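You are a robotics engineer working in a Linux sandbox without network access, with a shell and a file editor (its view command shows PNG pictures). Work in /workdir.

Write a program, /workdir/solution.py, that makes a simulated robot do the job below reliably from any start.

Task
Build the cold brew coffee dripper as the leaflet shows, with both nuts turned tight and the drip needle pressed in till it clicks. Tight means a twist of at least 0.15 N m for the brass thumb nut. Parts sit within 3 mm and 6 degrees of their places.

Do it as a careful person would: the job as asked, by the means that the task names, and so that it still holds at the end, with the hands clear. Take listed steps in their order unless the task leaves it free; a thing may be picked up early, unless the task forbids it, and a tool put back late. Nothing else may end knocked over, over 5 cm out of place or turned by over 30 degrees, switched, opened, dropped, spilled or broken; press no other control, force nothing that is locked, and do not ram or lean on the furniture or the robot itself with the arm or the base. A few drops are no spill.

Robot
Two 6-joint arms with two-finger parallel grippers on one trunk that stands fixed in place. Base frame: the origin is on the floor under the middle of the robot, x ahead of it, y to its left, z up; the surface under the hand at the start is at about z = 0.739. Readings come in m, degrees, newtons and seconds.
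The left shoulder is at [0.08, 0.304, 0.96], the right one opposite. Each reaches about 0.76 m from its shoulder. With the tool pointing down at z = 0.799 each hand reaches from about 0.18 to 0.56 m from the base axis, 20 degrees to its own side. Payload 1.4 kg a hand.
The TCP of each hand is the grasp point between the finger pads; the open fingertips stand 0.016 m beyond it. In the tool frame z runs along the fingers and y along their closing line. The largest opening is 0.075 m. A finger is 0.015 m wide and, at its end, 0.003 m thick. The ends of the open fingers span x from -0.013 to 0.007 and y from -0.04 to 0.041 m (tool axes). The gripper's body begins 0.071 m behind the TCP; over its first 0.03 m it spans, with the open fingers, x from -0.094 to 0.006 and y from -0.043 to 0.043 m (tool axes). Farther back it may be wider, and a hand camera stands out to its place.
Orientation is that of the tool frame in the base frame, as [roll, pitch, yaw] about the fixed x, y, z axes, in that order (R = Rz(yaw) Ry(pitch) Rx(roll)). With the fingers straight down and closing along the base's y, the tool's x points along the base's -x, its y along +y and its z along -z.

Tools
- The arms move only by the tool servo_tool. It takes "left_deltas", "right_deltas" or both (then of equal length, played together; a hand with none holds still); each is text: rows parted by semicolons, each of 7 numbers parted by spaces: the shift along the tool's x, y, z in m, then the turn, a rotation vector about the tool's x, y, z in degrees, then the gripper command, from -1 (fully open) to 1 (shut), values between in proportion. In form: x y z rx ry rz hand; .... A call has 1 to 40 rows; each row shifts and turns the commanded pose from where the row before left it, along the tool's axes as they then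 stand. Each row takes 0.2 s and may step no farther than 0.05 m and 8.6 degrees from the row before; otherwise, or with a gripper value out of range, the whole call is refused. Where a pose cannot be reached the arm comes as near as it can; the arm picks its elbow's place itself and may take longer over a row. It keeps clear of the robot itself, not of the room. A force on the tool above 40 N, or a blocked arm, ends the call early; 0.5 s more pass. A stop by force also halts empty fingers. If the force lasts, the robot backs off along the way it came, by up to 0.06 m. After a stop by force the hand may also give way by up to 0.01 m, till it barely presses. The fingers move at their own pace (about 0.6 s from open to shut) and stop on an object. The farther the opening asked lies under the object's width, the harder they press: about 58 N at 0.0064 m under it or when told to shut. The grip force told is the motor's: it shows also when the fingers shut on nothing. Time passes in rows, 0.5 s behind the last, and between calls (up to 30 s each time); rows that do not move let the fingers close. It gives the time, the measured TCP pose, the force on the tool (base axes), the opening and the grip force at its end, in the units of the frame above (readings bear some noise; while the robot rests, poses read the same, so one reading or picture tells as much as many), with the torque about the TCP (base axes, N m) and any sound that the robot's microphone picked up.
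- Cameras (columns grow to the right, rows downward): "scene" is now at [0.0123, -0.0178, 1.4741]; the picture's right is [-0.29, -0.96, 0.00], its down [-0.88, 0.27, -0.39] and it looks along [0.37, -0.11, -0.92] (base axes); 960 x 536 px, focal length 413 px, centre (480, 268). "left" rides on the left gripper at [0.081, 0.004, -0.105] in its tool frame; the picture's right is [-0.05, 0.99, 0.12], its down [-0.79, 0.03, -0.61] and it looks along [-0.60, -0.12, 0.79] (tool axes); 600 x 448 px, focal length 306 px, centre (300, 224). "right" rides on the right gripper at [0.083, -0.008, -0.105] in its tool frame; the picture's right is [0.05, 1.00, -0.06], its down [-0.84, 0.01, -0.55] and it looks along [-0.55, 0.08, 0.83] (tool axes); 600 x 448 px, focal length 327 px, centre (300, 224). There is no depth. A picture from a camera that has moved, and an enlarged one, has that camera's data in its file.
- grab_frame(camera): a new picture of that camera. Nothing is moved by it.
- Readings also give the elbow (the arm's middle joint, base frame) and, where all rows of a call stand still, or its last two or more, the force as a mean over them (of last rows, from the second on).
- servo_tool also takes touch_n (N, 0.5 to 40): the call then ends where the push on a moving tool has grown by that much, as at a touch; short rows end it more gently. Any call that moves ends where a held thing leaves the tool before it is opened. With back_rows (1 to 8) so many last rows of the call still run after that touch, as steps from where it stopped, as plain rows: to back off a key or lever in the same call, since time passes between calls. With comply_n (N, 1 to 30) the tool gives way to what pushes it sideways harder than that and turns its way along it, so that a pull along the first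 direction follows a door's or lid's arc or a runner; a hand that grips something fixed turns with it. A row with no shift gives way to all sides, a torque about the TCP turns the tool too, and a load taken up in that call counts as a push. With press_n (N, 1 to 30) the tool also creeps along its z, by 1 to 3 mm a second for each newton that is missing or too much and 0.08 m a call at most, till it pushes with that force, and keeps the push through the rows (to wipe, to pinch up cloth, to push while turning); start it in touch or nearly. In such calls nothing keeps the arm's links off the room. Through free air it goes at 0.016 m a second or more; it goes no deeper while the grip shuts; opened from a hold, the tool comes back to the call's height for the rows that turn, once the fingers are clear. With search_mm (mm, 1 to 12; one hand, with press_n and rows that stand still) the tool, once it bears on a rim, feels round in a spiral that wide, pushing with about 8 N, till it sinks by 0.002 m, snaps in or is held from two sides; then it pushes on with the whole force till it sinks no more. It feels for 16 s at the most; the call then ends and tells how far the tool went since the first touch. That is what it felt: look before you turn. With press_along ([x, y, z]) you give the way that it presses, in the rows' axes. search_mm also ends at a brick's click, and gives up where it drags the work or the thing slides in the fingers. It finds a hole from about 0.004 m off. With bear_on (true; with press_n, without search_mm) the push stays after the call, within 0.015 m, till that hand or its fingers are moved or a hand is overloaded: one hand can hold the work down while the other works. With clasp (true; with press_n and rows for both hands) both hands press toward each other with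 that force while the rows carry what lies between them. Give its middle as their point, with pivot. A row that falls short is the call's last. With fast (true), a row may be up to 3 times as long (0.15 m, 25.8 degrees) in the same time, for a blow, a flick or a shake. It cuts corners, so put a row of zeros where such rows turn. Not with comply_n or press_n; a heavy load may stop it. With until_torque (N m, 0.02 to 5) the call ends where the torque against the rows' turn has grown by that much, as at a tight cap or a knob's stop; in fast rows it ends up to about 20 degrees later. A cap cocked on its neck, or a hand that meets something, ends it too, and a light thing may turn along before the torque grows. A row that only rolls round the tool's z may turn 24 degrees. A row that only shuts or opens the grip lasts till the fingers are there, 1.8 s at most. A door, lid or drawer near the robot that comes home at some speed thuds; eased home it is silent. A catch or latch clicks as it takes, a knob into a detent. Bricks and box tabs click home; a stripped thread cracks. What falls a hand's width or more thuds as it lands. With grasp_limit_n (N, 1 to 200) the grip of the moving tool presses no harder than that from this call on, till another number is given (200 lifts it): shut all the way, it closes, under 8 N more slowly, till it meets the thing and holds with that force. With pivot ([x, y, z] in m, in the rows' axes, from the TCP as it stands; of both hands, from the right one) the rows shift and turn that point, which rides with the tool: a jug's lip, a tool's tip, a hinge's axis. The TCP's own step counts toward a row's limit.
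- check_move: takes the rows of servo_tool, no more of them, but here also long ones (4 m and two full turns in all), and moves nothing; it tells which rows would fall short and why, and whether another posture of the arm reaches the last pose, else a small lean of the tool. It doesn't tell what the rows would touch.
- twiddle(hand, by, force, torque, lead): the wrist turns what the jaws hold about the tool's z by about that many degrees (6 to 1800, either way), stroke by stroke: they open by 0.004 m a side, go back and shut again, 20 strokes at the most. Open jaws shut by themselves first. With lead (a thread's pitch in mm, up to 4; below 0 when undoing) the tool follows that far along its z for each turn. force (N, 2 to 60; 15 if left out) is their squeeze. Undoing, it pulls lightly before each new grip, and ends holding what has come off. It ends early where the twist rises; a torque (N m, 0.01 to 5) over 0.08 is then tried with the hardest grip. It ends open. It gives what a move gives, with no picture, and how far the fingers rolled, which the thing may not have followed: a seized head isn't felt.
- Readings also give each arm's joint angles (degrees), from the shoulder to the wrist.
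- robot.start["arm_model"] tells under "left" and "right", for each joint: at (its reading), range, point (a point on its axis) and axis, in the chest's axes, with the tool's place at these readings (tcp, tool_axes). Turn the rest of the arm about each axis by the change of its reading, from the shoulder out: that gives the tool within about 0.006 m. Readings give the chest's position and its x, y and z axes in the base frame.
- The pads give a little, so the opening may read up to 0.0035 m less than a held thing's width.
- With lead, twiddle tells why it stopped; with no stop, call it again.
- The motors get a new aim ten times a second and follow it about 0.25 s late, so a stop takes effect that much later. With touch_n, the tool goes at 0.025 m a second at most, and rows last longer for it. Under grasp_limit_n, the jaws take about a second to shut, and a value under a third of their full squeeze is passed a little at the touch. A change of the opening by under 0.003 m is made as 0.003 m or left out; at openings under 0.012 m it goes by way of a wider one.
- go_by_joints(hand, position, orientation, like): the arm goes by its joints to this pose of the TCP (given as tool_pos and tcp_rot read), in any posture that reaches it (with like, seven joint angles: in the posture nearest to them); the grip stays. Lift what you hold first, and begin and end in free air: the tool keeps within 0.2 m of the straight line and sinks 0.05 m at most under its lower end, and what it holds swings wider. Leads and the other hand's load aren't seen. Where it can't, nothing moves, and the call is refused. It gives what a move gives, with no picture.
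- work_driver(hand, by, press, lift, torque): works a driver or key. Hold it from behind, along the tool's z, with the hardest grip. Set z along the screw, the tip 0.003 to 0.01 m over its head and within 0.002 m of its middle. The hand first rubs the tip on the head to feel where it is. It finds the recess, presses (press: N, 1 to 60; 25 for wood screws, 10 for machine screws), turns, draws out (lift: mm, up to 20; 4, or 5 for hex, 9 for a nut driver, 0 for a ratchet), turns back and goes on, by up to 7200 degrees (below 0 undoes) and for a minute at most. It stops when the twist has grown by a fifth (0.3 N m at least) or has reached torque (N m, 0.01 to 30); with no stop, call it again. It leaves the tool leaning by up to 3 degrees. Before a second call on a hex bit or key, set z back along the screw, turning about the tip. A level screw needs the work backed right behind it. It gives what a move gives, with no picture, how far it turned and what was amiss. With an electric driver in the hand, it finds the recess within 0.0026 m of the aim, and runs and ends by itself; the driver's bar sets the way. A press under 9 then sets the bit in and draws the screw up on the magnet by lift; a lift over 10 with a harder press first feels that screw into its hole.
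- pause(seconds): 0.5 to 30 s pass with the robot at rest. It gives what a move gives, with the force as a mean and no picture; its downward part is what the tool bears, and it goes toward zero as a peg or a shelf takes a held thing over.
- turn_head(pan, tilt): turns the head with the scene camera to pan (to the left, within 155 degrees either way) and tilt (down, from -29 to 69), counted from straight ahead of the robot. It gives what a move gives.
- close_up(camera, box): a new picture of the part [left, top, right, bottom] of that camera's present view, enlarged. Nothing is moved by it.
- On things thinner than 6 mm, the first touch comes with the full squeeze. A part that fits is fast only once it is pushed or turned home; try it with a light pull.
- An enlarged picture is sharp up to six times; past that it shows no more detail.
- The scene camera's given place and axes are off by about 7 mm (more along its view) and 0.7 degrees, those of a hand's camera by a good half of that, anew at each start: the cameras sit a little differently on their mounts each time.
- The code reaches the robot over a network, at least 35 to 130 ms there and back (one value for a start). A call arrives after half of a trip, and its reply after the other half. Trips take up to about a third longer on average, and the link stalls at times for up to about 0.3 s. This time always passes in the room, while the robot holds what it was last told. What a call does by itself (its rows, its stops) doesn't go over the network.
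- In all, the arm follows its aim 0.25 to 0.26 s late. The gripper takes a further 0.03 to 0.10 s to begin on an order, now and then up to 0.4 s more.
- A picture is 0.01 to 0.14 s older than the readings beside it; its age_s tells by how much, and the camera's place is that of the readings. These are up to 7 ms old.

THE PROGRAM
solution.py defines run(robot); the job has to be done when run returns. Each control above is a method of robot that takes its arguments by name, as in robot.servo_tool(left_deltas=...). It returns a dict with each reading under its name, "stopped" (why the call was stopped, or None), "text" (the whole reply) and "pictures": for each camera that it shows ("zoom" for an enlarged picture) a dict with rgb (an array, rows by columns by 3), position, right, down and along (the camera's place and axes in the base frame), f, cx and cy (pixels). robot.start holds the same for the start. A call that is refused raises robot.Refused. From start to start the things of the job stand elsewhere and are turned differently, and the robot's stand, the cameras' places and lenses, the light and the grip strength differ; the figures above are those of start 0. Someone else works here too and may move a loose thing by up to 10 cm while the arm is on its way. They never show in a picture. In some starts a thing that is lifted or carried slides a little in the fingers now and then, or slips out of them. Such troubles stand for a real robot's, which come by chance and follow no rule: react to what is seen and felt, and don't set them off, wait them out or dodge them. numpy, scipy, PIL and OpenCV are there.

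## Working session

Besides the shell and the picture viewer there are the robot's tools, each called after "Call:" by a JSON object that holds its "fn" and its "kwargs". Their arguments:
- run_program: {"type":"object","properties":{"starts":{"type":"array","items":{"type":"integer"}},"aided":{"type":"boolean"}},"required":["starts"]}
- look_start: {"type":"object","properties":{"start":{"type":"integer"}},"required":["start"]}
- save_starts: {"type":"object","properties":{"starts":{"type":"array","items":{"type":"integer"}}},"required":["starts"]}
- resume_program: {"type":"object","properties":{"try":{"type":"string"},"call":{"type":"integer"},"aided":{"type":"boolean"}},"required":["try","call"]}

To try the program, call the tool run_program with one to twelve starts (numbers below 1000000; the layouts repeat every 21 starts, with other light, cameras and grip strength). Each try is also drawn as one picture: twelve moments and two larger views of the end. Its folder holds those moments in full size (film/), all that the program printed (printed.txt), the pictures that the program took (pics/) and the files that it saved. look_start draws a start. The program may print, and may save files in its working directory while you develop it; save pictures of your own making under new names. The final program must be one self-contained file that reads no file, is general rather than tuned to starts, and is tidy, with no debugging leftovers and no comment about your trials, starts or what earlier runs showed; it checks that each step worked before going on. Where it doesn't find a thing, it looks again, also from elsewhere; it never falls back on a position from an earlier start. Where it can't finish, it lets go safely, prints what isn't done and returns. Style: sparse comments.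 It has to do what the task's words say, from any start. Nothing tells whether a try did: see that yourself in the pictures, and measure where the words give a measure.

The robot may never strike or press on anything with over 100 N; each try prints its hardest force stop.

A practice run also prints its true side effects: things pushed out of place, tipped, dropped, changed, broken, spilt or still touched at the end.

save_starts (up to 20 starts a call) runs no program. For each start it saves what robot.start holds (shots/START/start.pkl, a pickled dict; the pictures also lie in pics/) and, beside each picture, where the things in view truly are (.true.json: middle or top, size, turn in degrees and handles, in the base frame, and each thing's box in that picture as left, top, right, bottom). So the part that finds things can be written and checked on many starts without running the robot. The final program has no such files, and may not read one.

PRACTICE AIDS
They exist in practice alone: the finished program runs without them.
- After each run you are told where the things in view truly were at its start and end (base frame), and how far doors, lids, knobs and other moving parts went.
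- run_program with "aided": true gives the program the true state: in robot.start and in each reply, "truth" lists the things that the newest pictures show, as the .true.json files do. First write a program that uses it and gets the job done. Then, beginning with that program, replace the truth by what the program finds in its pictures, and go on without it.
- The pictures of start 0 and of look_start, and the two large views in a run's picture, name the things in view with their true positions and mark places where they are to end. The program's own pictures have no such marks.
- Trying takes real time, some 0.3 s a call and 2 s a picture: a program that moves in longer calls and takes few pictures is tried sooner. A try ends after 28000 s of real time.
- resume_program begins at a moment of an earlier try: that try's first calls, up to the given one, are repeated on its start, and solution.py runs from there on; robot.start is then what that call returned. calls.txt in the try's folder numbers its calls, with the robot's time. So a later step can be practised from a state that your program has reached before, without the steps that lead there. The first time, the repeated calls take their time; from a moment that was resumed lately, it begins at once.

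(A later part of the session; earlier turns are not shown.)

View /workdir/pics/a.png

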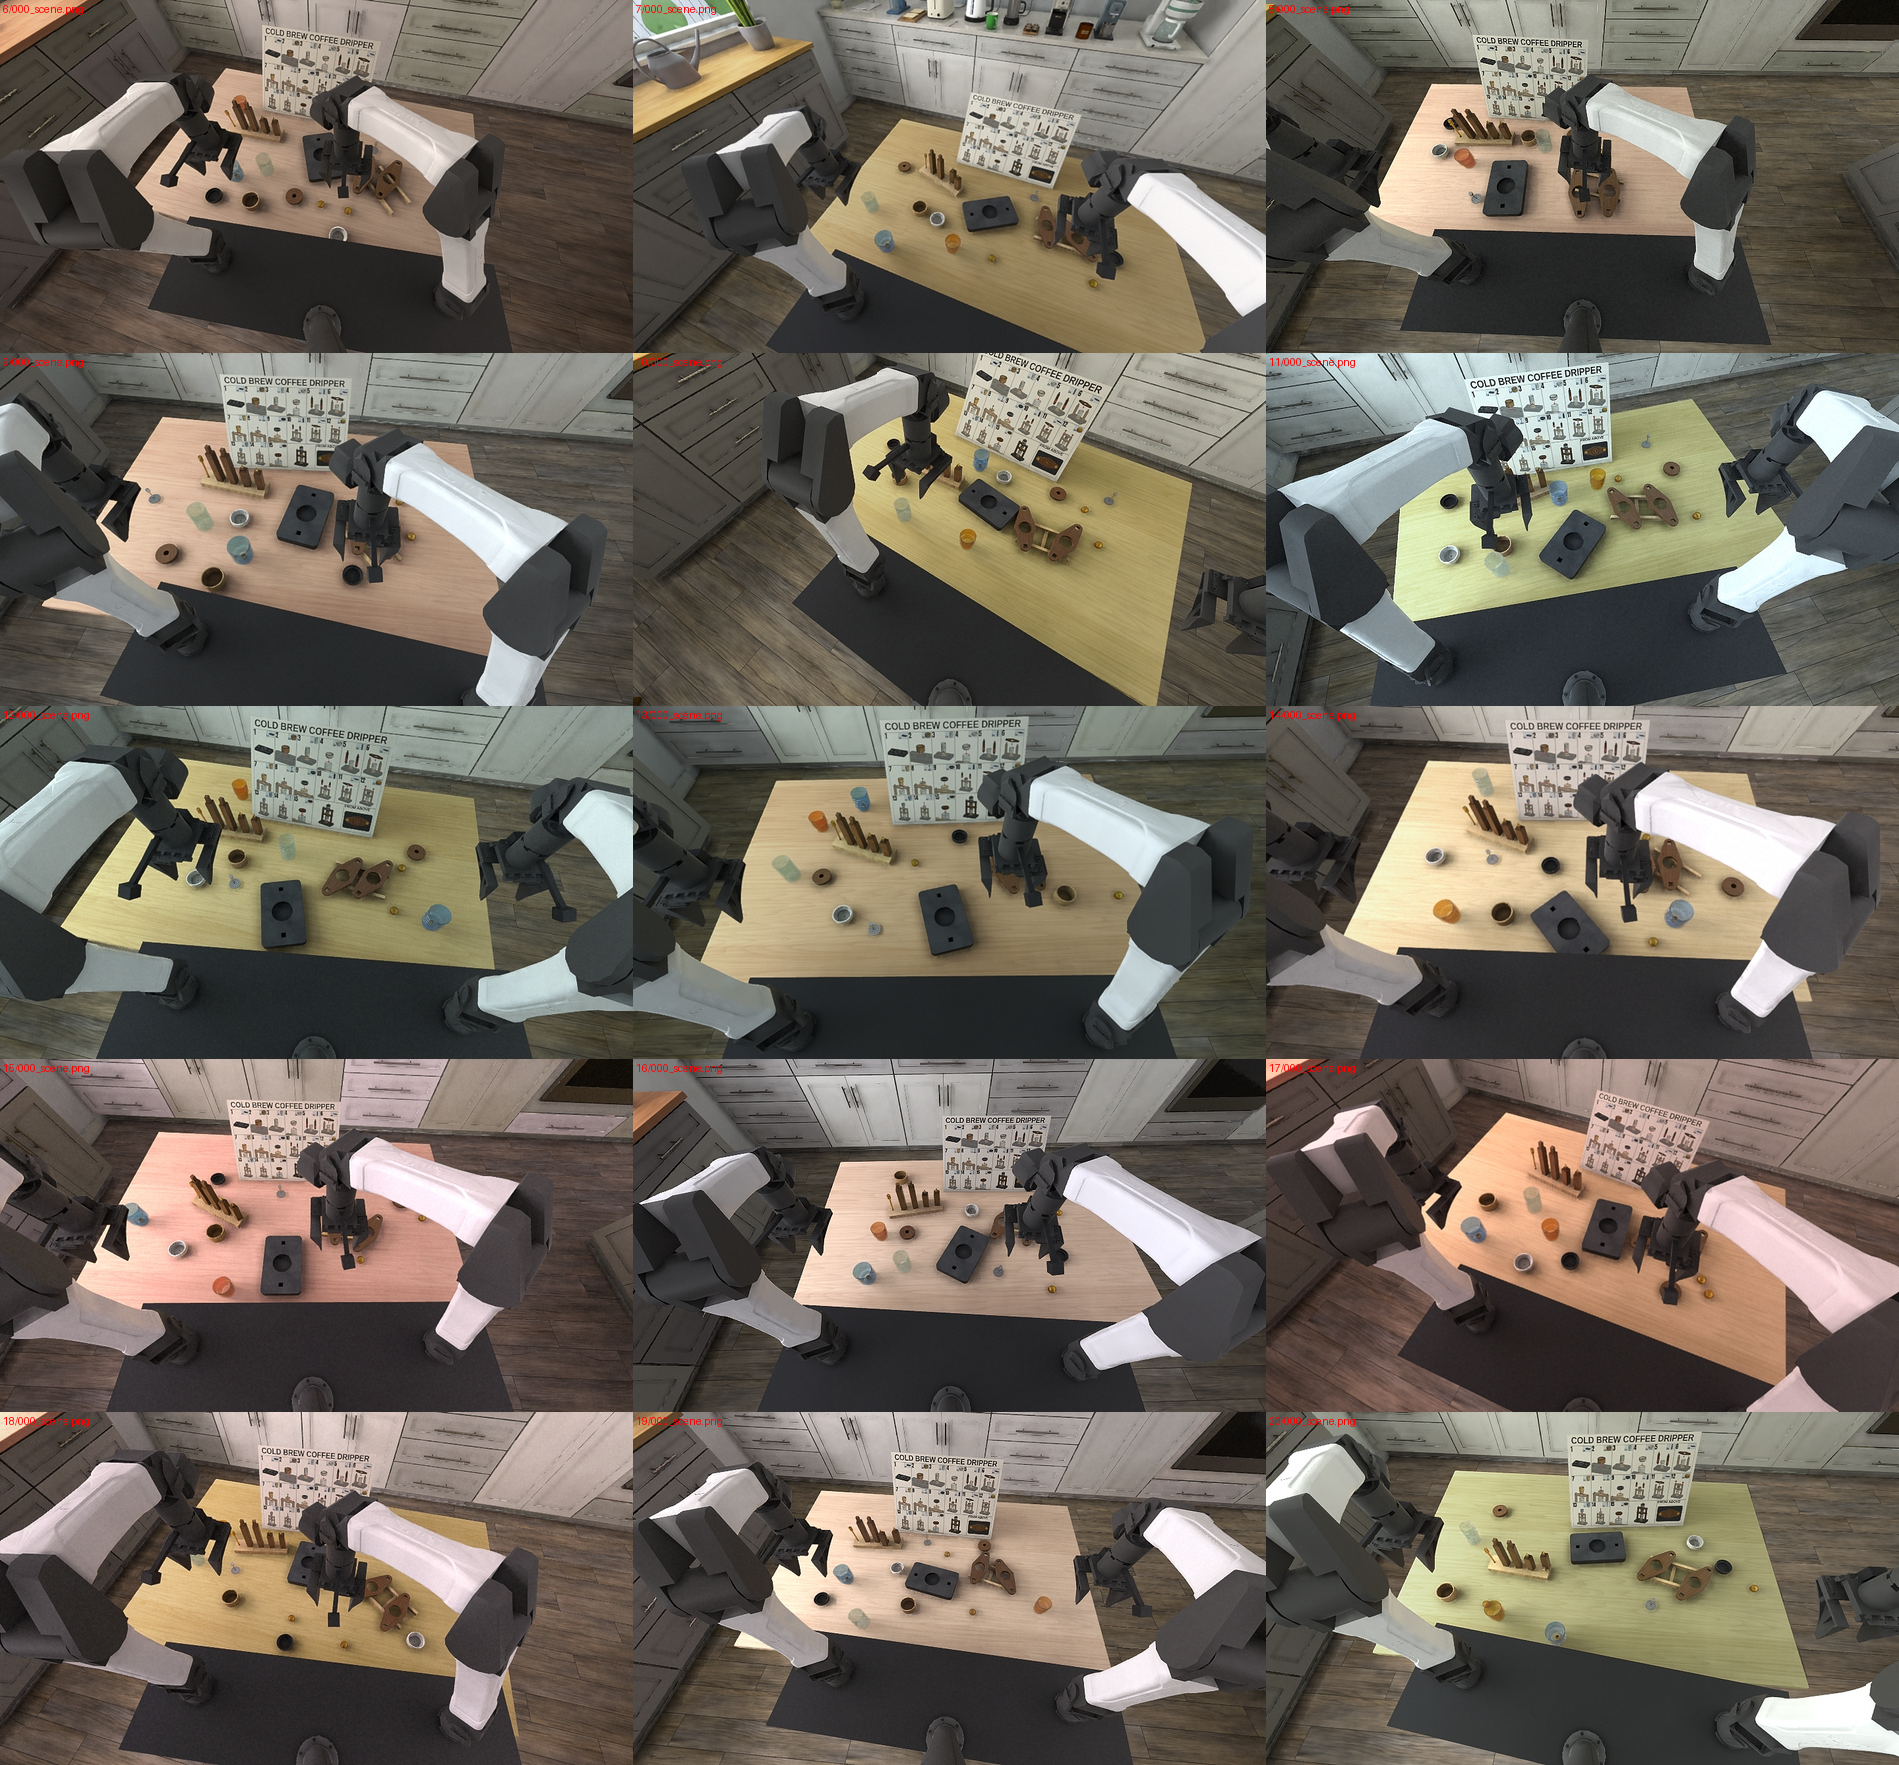

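```bash
cd /workdir; cat > tools/k0.py <<'EOF'
import pickle, numpy as np
from scipy.spatial.transform import Rotation as Ro
np.set_printoptions(precision=4,suppress=True,linewidth=160)
def full(m,q):
    R=np.eye(3);t=np.zeros(3);P=[];A=[]
    for i in range(7):
        a=np.array(m['axis'][i]);p=np.array(m['point'][i])
        P.append(R@p+t);A.append(R@a)
        if not a.any(): continue
        Ri=Ro.from_rotvec(a/np.linalg.norm(a)*np.radians(q[i]-m['at'][i])).as_matrix()
        t=R@(p-Ri@p)+t;R=R@Ri
    return np.array(P),np.array(A),R@np.array(m['tcp'])+t,R@np.array(m['tool_axes']).T
for h in ('left','right'):
    out=[]
    for s in range(40):
        d=pickle.load(open(f'shots/{s}/start.pkl','rb'))
        m=d['arm_model'][h]
        P,A,t,R=full(m,[0,0,0,90,90,90,0])
        out.append(np.r_[P,A,[t],R])
        if s<8:
            Rr=Ro.from_euler('xyz',d[h+'_tcp_rot'],degrees=True).as_matrix()
            c=d['pictures'][h]
            print(h,s,d['chest position'],Rr.T@(c['position']-d[h+'_tool_pos']),Rr.T@c['along'],Rr.T@c['right'],c['f'],d['pictures']['scene']['f'],d['pictures']['scene']['position'],d['head pan, tilt'])
    out=np.array(out);print(np.c_[out.mean(0),out.std(0)])
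EOF
python3 tools/k0.py
```

```text
left 0 [0.0001, 0.0, 0.9601] [ 0.0815  0.0046 -0.1046] [-0.6045 -0.1265  0.7865] [-0.0569  0.9917  0.1159] 305.5 412.8 [ 0.0123 -0.0178  1.4741] [-17.0, 67.3]
left 1 [-0.0002, 0.0001, 0.9601] [ 0.0768  0.0097 -0.1039] [-0.569   0.0021  0.8223] [-0.1453  0.984  -0.103 ] 352.2 334.0 [0.0214 0.0156 1.4811] [13.0, 61.2]
left 2 [0.0, -0.0, 0.96] [ 0.0804  0.011  -0.1055] [-0.6682 -0.0785  0.7398] [-0.0568  0.9968  0.0544] 332.7 437.8 [ 0.0259 -0.0125  1.4847] [-9.8, 58.2]
left 3 [-0.0, 0.0002, 0.9601] [ 0.0867  0.0046 -0.1067] [-0.5948  0.0087  0.8039] [-0.1092  0.9898 -0.0915] 370.0 360.0 [0.023  0.0179 1.4831] [14.6, 59.5]
left 4 [0.0, -0.0001, 0.9599] [ 0.0859  0.0033 -0.1062] [-0.5807 -0.1021  0.8076] [-0.1029  0.9934  0.0516] 350.1 351.6 [ 0.026  -0.0033  1.4838] [-2.6, 59.0]
left 5 [-0.0001, -0.0, 0.9599] [ 0.0863  0.0034 -0.1063] [-0.588  -0.1266  0.799 ] [-0.1997  0.9798  0.0083] 307.4 329.6 [0.0256 0.0005 1.4833] [0.4, 59.3]
left 6 [0.0001, 0.0, 0.9601] [ 0.0822  0.0105 -0.104 ] [-0.5772 -0.0538  0.8148] [-0.1312  0.991  -0.0274] 370.6 329.5 [0.0222 0.011  1.481 ] [9.2, 61.3]
left 7 [-0.0, 0.0002, 0.96] [ 0.0833  0.0122 -0.1074] [-0.5976 -0.0934  0.7963] [-0.0729  0.9954  0.0621] 302.8 339.7 [0.0303 0.0289 1.4949] [20.8, 50.7]
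[[ 0.06    0.3    -0.0409  0.      0.      0.    ]
 [ 0.08    0.3    -0.      0.      0.      0.    ]
 [ 0.08    0.3    -0.      0.      0.      0.    ]
 [ 0.08    0.3     0.264   0.      0.      0.    ]
 [ 0.325   0.3     0.324   0.      0.      0.    ]
 [ 0.3645  0.3     0.25    0.      0.      0.    ]
 [ 0.325   0.3     0.2147  0.      0.      0.    ]
 [ 0.      0.     -1.      0.      0.      0.    ]
 [ 0.      1.      0.      0.0001  0.      0.    ]
 [ 0.      0.      0.      0.      0.      0.    ]
 [ 0.      1.     -0.      0.0001  0.      0.    ]
 [ 0.      1.     -0.      0.0001  0.      0.    ]
 [ 1.     -0.     -0.      0.      0.0001  0.0001]
 [ 0.     -0.      1.      0.0001  0.0001  0.    ]
 [ 0.281   0.3     0.0837  0.      0.      0.    ]
 [-1.     -0.     -0.      0.      0.0001  0.0001]
 [-0.      1.      0.      0.0001  0.      0.0001]
 [ 0.     -0.     -1.      0.0001  0.0001  0.    ]]
right 0 [0.0001, 0.0, 0.9601] [ 0.0827 -0.0081 -0.1041] [-0.546   0.0751  0.8344] [ 0.0499  0.9972 -0.057 ] 327.0 412.8 [ 0.0123 -0.0178  1.4741] [-17.0, 67.3]
right 1 [-0.0002, 0.0001, 0.9601] [ 0.0883 -0.0083 -0.1077] [-0.6261  0.0929  0.7742] [0.1842 0.9824 0.0312] 369.6 334.0 [0.0214 0.0156 1.4811] [13.0, 61.2]
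right 2 [0.0, -0.0, 0.96] [ 0.083  -0.0087 -0.1072] [-0.5749  0.0959  0.8126] [ 0.0391  0.9952 -0.0898] 356.3 437.8 [ 0.0259 -0.0125  1.4847] [-9.8, 58.2]
right 3 [-0.0, 0.0002, 0.9601] [ 0.0874 -0.0022 -0.1048] [-0.5398  0.0322  0.8412] [0.0918 0.9956 0.0208] 326.6 360.0 [0.023  0.0179 1.4831] [14.6, 59.5]
right 4 [0.0, -0.0001, 0.9599] [ 0.0794 -0.0126 -0.1051] [-0.6597  0.1143  0.7427] [ 0.1513  0.9883 -0.0177] 335.2 351.6 [ 0.026  -0.0033  1.4838] [-2.6, 59.0]
right 5 [-0.0001, -0.0, 0.9599] [ 0.076  -0.0097 -0.1029] [-0.6489  0.0809  0.7566] [0.1365 0.9906 0.0111] 320.9 329.6 [0.0256 0.0005 1.4833] [0.4, 59.3]
right 6 [0.0001, 0.0, 0.9601] [ 0.0821 -0.0045 -0.1039] [-0.5562  0.0251  0.8307] [0.0822 0.9963 0.0249] 306.6 329.5 [0.0222 0.011  1.481 ] [9.2, 61.3]
right 7 [-0.0, 0.0002, 0.96] [ 0.0819 -0.0068 -0.108 ] [-0.5375  0.1111  0.836 ] [ 0.1281  0.9906 -0.0493] 353.3 339.7 [0.0303 0.0289 1.4949] [20.8, 50.7]
[[ 0.06   -0.3    -0.0409  0.      0.      0.    ]
 [ 0.08   -0.3    -0.      0.      0.      0.    ]
 [ 0.08   -0.3    -0.      0.      0.      0.    ]
 [ 0.08   -0.3     0.264   0.      0.      0.    ]
 [ 0.325  -0.3     0.324   0.      0.      0.    ]
 [ 0.3645 -0.3     0.25    0.      0.      0.    ]
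 [ 0.325  -0.3     0.2147  0.      0.      0.    ]
 [ 0.      0.      1.      0.      0.      0.    ]
 [-0.      1.      0.      0.0001  0.      0.    ]
 [ 0.      0.      0.      0.      0.      0.    ]
 [-0.      1.      0.      0.0001  0.      0.    ]
 [-0.      1.      0.      0.0001  0.      0.    ]
 [-1.     -0.      0.      0.      0.0001  0.0001]
 [-0.      0.     -1.      0.0001  0.0001  0.    ]
 [ 0.281  -0.3     0.0837  0.      0.      0.    ]
 [-1.     -0.     -0.      0.      0.0001  0.0001]
 [-0.      1.      0.      0.0001  0.      0.0001]
 [ 0.      0.     -1.      0.0001  0.0001  0.    ]]
```

```bash
cd /workdir; cat > tools/lay.py <<'EOF'
import json,glob,numpy as np,cv2,pickle
L={}
for s in range(40):
    T=L.setdefault(s%21,{})
    for f in glob.glob(f'/workdir/shots/{s}/pics/*.true.json'):
        for t in json.load(open(f))['things']:
            t.pop('box',None)
            if not any(k[0]==t['name'] and np.linalg.norm(np.subtract(k[1],t['centre']))<0.01 for k in T):
                T[(t['name'],tuple(t['centre']))]=t
L={s:list(T.values()) for s,T in L.items()}
pickle.dump(L,open('/workdir/tools/layouts.pkl','wb'))
ims=[]
ab={'dripper base':'','long post':'L','short post':'s','dripper shelf':'','cork cup':'cup','coffee beaker':'bkr','beaker funnel':'fun','amber grounds glass':'amb','steel filter':'flt','shower dish':'dsh','blue water flask':'fla','flask lid':'lid','brass thumb nut':'n','drip needle':'N'}
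K=330
for s,T in L.items():
    im=np.full((300,480,3),255,np.uint8)
    px=lambda x,y:(int(250-y*K),int(295-x*K))
    for y in (.3,-.3):
        for r in (.02,.49,.62): cv2.circle(im,px(.06,y),int(r*K),(200,200,200),1)
    cv2.line(im,px(.15,.45),px(.15,-.45),(0,0,0),1)
    cv2.drawMarker(im,px(.3,0),(0,0,255),0,8)
    far=[]
    for t in T:
        c=np.array(t['centre'][:2]);a=np.radians(t['yaw']);u=np.array([np.cos(a),np.sin(a)]);v=np.array([-u[1],u[0]])
        l,w=t['size'][0]/2,t['size'][1]/2
        if 'base' in t['name'] or 'post' in t['name']:
            cv2.polylines(im,[np.array([px(*(c+i*l*u+j*w*v)) for i,j in((1,1),(1,-1),(-1,-1),(-1,1))])],True,(0,0,0),1)
        elif 'shelf' in t['name']:
            cv2.polylines(im,[np.array([px(*(c+i*l*u+j*w*v)) for i,j in((1,.4),(1,-.4),(0,-1),(-1,-.4),(-1,.4),(0,1))])],True,(0,60,160),1)
        else:
            cv2.circle(im,px(*c),int(l*K),(200,0,0),1)
            cv2.putText(im,ab[t['name']],px(*(c+[0,-l])),0,.4,(0,100,0),1,16)
        r=min(np.hypot(c[0]-.06,c[1]-y) for y in(.3,-.3))
        if r>.54: far.append((t['name'].split()[-1],round(float(r),3)))
    cv2.putText(im,str(s),(5,20),0,.7,(0,0,255),2);cv2.rectangle(im,(0,0),(479,299),(0,0,0))
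    print(s,len(T),far)
    ims.append(im)
ims+= [ims[0]*0]*3
cv2.imwrite('/workdir/pics/a.png',np.vstack([np.hstack(ims[i:i+4]) for i in range(0,24,4)]))
EOF
python3 tools/lay.py
```

```text
0 16 [('post', 0.552), ('post', 0.587), ('post', 0.623), ('funnel', 0.593)]
1 16 [('post', 0.552), ('post', 0.57), ('funnel', 0.652), ('flask', 0.666), ('nut', 0.647)]
2 16 [('post', 0.551), ('post', 0.563), ('post', 0.542), ('post', 0.579), ('dish', 0.54)]
3 16 [('post', 0.557), ('post', 0.544), ('post', 0.573), ('funnel', 0.64), ('flask', 0.545)]
4 16 [('post', 0.56), ('post', 0.573), ('post', 0.55), ('post', 0.589), ('shelf', 0.543), ('beaker', 0.543)]
5 16 [('post', 0.583), ('post', 0.601), ('post', 0.568), ('post', 0.623), ('funnel', 0.593), ('glass', 0.606)]
6 16 [('post', 0.548), ('glass', 0.674), ('filter', 0.54)]
7 16 [('post', 0.54), ('post', 0.551), ('filter', 0.613), ('lid', 0.567)]
8 17 [('dish', 0.647), ('lid', 0.582), ('needle', 0.554), ('flask', 0.546)]
9 17 [('nut', 0.58), ('glass', 0.567)]
10 17 [('funnel', 0.582), ('filter', 0.698), ('dish', 0.596), ('flask', 0.574), ('lid', 0.681), ('nut', 0.631)]
11 16 [('post', 0.556), ('post', 0.586), ('filter', 0.675), ('flask', 0.543), ('lid', 0.546)]
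12 16 [('post', 0.546), ('post', 0.54), ('post', 0.556), ('glass', 0.723), ('dish', 0.594)]
13 16 [('post', 0.549), ('glass', 0.644), ('dish', 0.636), ('flask', 0.726)]
14 16 [('beaker', 0.716)]
15 16 [('beaker', 0.568), ('filter', 0.572), ('dish', 0.616)]
16 17 [('post', 0.561), ('post', 0.583), ('post', 0.543), ('post', 0.607), ('cup', 0.721), ('funnel', 0.598), ('nut', 0.572)]
17 16 [('post', 0.563), ('post', 0.552), ('post', 0.579), ('post', 0.544), ('filter', 0.602)]
18 16 [('post', 0.547), ('glass', 0.607), ('flask', 0.54)]
19 16 [('post', 0.544), ('post', 0.548), ('post', 0.545), ('filter', 0.585), ('lid', 0.628), ('nut', 0.562)]
20 16 [('base', 0.546), ('funnel', 0.584), ('lid', 0.624)]
```

View /workdir/pics/a.png

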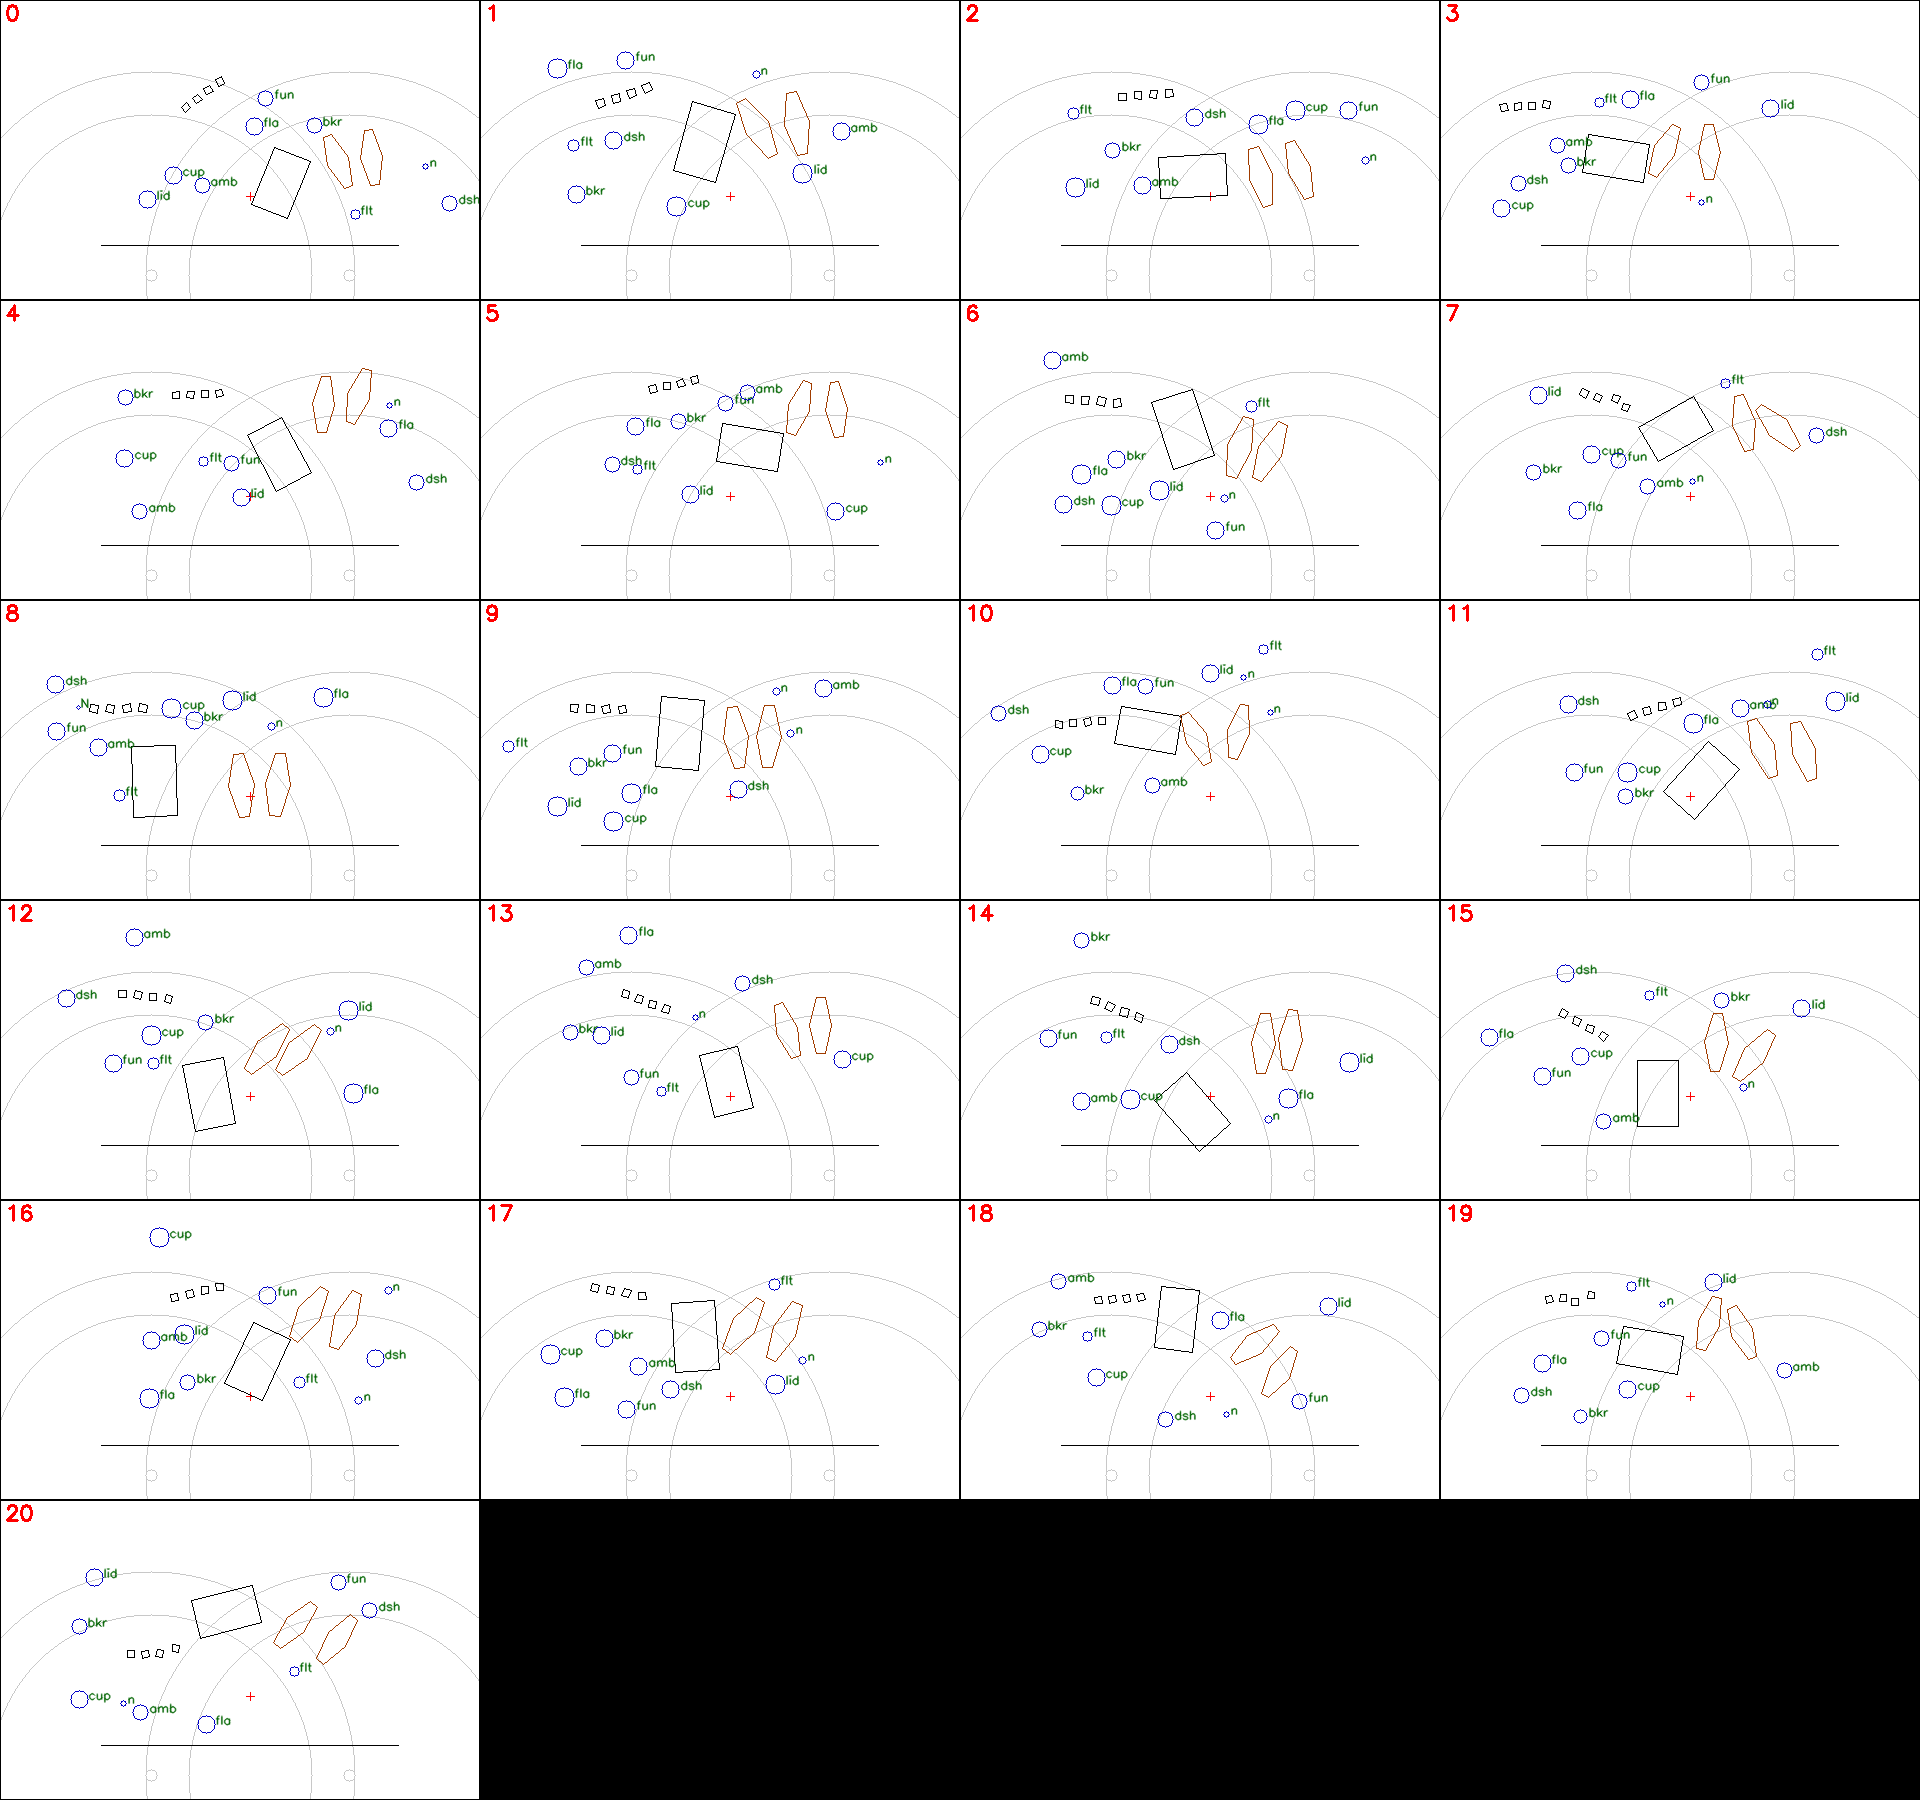

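```bash
cd /workdir; cat > solution.py <<'EOF'
import numpy as np, time, os
from scipy.spatial.transform import Rotation as Ro
def show(tag, r, h='left'):
    print(tag, r['time_s'], r[h+'_tool_pos'], r[h+'_tcp_rot'], r[h+'_joint angles'], r[h+'_contact_force'], r[h+'_ft_torque'], r[h+'_finger_gap'], r['stopped'], list(r['pictures']), round(time.time()-T0,2))
def run(robot):
    global T0
    T0=time.time()
    print(os.getcwd())
    show('start', robot.start)
    for i in range(2):
        r = robot.servo_tool(left_deltas='0 0 0 0 0 0 -1'); show('zero', r)
    print(r['text'])
    r = robot.servo_tool(left_deltas=';'.join(['0 0 0.02 0 0 0 -1']*3)); show('down60', r)
    for i in range(2):
        r = robot.servo_tool(left_deltas='0 0 0 0 0 0 -1'); show('zero', r)
    r = robot.pause(seconds=3); show('pause', r)
    for ax in range(3):
        for sg in (1,-1):
            for i in range(8):
                d=[0,0,0]; d[ax]=sg*0.001
                r = robot.servo_tool(left_deltas='%f %f %f 0 0 0 -1'%tuple(d)); show('ax%d %d'%(ax,sg), r)
    r = robot.servo_tool(left_deltas=';'.join(['0 0 0 0 0 0 -1']*40)); show('long', r)
    r = robot.grab_frame(camera='left'); print(time.time()-T0, r.keys())
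    r = robot.close_up(camera='left', box=[200,100,400,250]); print(time.time()-T0, r.keys(), r['pictures']['zoom']['rgb'].shape)
    r = robot.grab_frame(camera='scene'); print(time.time()-T0)
    r = robot.check_move(left_deltas='0 0 -0.3 0 0 0 -1'); print(r['text'], time.time()-T0)
EOF
```

```text
(no output)
```

Call:
{"fn": "run_program", "kwargs": {"starts": [0]}}

```text
start 0: the program ran to its end; ended at 56 s after 59 calls; force stops 0; side effects: none; picture: runs/005_start0/film.png
truly, at the start (base frame, m): dripper base middle [0.34, -0.094, 0.751], turned 158.0 degrees; long post middle [0.594, 0.16, 0.817], turned 37.0 degrees; short post middle [0.621, 0.126, 0.799], turned -153.0 degrees; long post middle [0.568, 0.194, 0.817], turned 132.0 degrees; short post middle [0.647, 0.091, 0.799], turned -153.0 degrees; dripper shelf middle [0.404, -0.267, 0.759], turned 22.0 degrees; dripper shelf middle [0.417, -0.369, 0.759], turned 7.0 degrees; cork cup middle [0.363, 0.232, 0.754], turned 92.0 degrees; coffee beaker middle [0.513, -0.195, 0.778], turned -154.0 degrees; beaker funnel middle [0.596, -0.047, 0.749], turned 152.0 degrees; amber grounds glass middle [0.333, 0.144, 0.768], turned -126.0 degrees; steel filter middle [0.245, -0.319, 0.762], turned -57.0 degrees; shower dish middle [0.278, -0.606, 0.747], turned -30.0 degrees; blue water flask middle [0.511, -0.013, 0.775], turned -23.0 degrees; flask lid middle [0.289, 0.312, 0.746], turned 169.0 degrees; brass thumb nut middle [0.389, -0.533, 0.746], turned 91.0 degrees
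truly, at the end (base frame, m): dripper base middle [0.34, -0.094, 0.751], turned 158.0 degrees; long post middle [0.594, 0.16, 0.817], turned 37.0 degrees; short post middle [0.621, 0.126, 0.799], turned -153.0 degrees; long post middle [0.568, 0.194, 0.817], turned 132.0 degrees; short post middle [0.647, 0.091, 0.799], turned -153.0 degrees; dripper shelf middle [0.404, -0.267, 0.759], turned 22.0 degrees; dripper shelf middle [0.417, -0.369, 0.759], turned 7.0 degrees; cork cup middle [0.363, 0.232, 0.754], turned 92.0 degrees; coffee beaker middle [0.513, -0.195, 0.778], turned -154.0 degrees; beaker funnel middle [0.596, -0.047, 0.749], turned 152.0 degrees; amber grounds glass middle [0.333, 0.144, 0.768], turned -126.0 degrees; steel filter middle [0.245, -0.319, 0.762], turned -57.0 degrees; shower dish middle [0.278, -0.606, 0.747], turned -30.0 degrees; blue water flask middle [0.511, -0.013, 0.775], turned -23.0 degrees; flask lid middle [0.289, 0.312, 0.746], turned 169.0 degrees; brass thumb nut middle [0.389, -0.533, 0.746], turned 91.0 degrees
 None [] 16.95
ax2 1 38.3 [0.3101, 0.3551, 0.8968] [179.8, -0.7, -179.7] [-10.4, 9.6, 0.0, 113.5, 57.5, 90.4, -10.2] [0.1, 1.4, 2.2] [0.0, 0.03, -0.03] 0.075 None [] 17.28
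ax2 1 39.1 [0.3103, 0.3551, 0.8963] [179.8, -0.7, -179.8] [-10.4, 9.7, 0.0, 113.6, 57.4, 90.4, -10.2] [-0.7, 0.5, 2.7] [-0.04, 0.03, -0.04] 0.075 None [] 17.62
ax2 1 40.0 [0.3105, 0.3549, 0.8954] [179.8, -0.7, -179.8] [-10.4, 9.8, 0.0, 113.7, 57.2, 90.4, -10.2] [-0.1, -0.9, 1.8] [-0.02, 0.06, -0.07] 0.075 None [] 17.97
ax2 1 40.8 [0.3108, 0.3548, 0.8947] [179.8, -0.7, -179.8] [-10.4, 9.9, 0.0, 113.7, 57.0, 90.4, -10.2] [-0.7, 1.6, 2.4] [0.01, 0.03, -0.06] 0.075 None [] 18.32
ax2 -1 41.6 [0.3103, 0.355, 0.8946] [179.8, -0.7, -179.7] [-10.4, 9.9, 0.0, 113.8, 57.0, 90.4, -10.2] [1.3, 0.1, 2.4] [0.03, 0.08, -0.05] 0.075 None [] 18.66
ax2 -1 42.4 [0.3103, 0.3549, 0.8947] [179.8, -0.7, -179.8] [-10.4, 9.9, 0.0, 113.8, 57.0, 90.4, -10.2] [-2.0, -0.9, 0.7] [0.0, 0.01, -0.02] 0.075 None [] 19.01
ax2 -1 43.2 [0.3105, 0.3549, 0.8951] [179.8, -0.7, -179.8] [-10.4, 9.8, 0.0, 113.7, 57.1, 90.4, -10.2] [-2.8, -0.4, -1.5] [0.05, -0.04, -0.08] 0.075 None [] 19.5
ax2 -1 44.0 [0.3118, 0.3549, 0.8959] [179.7, -0.5, -179.8] [-10.4, 9.8, 0.0, 113.5, 57.2, 90.4, -10.2] [-1.7, -0.2, -2.3] [-0.01, -0.03, -0.02] 0.075 None [] 19.87
ax2 -1 44.9 [0.3118, 0.3549, 0.896] [179.7, -0.5, -179.8] [-10.4, 9.8, 0.0, 113.5, 57.2, 90.4, -10.2] [-2.1, -0.4, -2.4] [-0.01, -0.05, -0.07] 0.075 None [] 20.22
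ax2 -1 45.7 [0.3117, 0.3549, 0.8968] [179.7, -0.5, -179.8] [-10.4, 9.7, 0.0, 113.3, 57.4, 90.4, -10.2] [1.3, 0.7, -2.9] [0.05, -0.06, -0.04] 0.075 None [] 20.58
ax2 -1 46.5 [0.3117, 0.3548, 0.8974] [179.7, -0.5, -179.8] [-10.3, 9.7, 0.0, 113.2, 57.6, 90.4, -10.2] [0.3, 0.5, -3.7] [0.03, -0.05, -0.09] 0.075 None [] 20.94
ax2 -1 47.3 [0.3115, 0.3548, 0.8982] [179.7, -0.6, -179.8] [-10.3, 9.7, 0.0, 113.1, 57.8, 90.4, -10.1] [0.2, 0.9, -3.2] [0.0, -0.05, -0.08] 0.075 None [] 21.3
long 55.9 [0.3115, 0.3548, 0.8982] [179.7, -0.6, -179.8] [-10.3, 9.7, 0.0, 113.1, 57.8, 90.4, -10.1] [-0.2, 2.1, -2.9] [0.02, -0.01, -0.05] 0.075 None [] 24.55
25.04494833946228 dict_keys(['stopped', 'text', 'taken', 'pictures'])
25.366329193115234 dict_keys(['stopped', 'text', '2.99 times; it has an f, cx and cy of its own', 'pictures']) (448, 600, 3)
25.88098645210266
left hand would fall short: row 1 (row 1: joint 4 at its end (1 is at the shoulder); short by 0.17 m and 0.0 degrees; no clear posture reaches the last pose from here) 25.989545822143555
```

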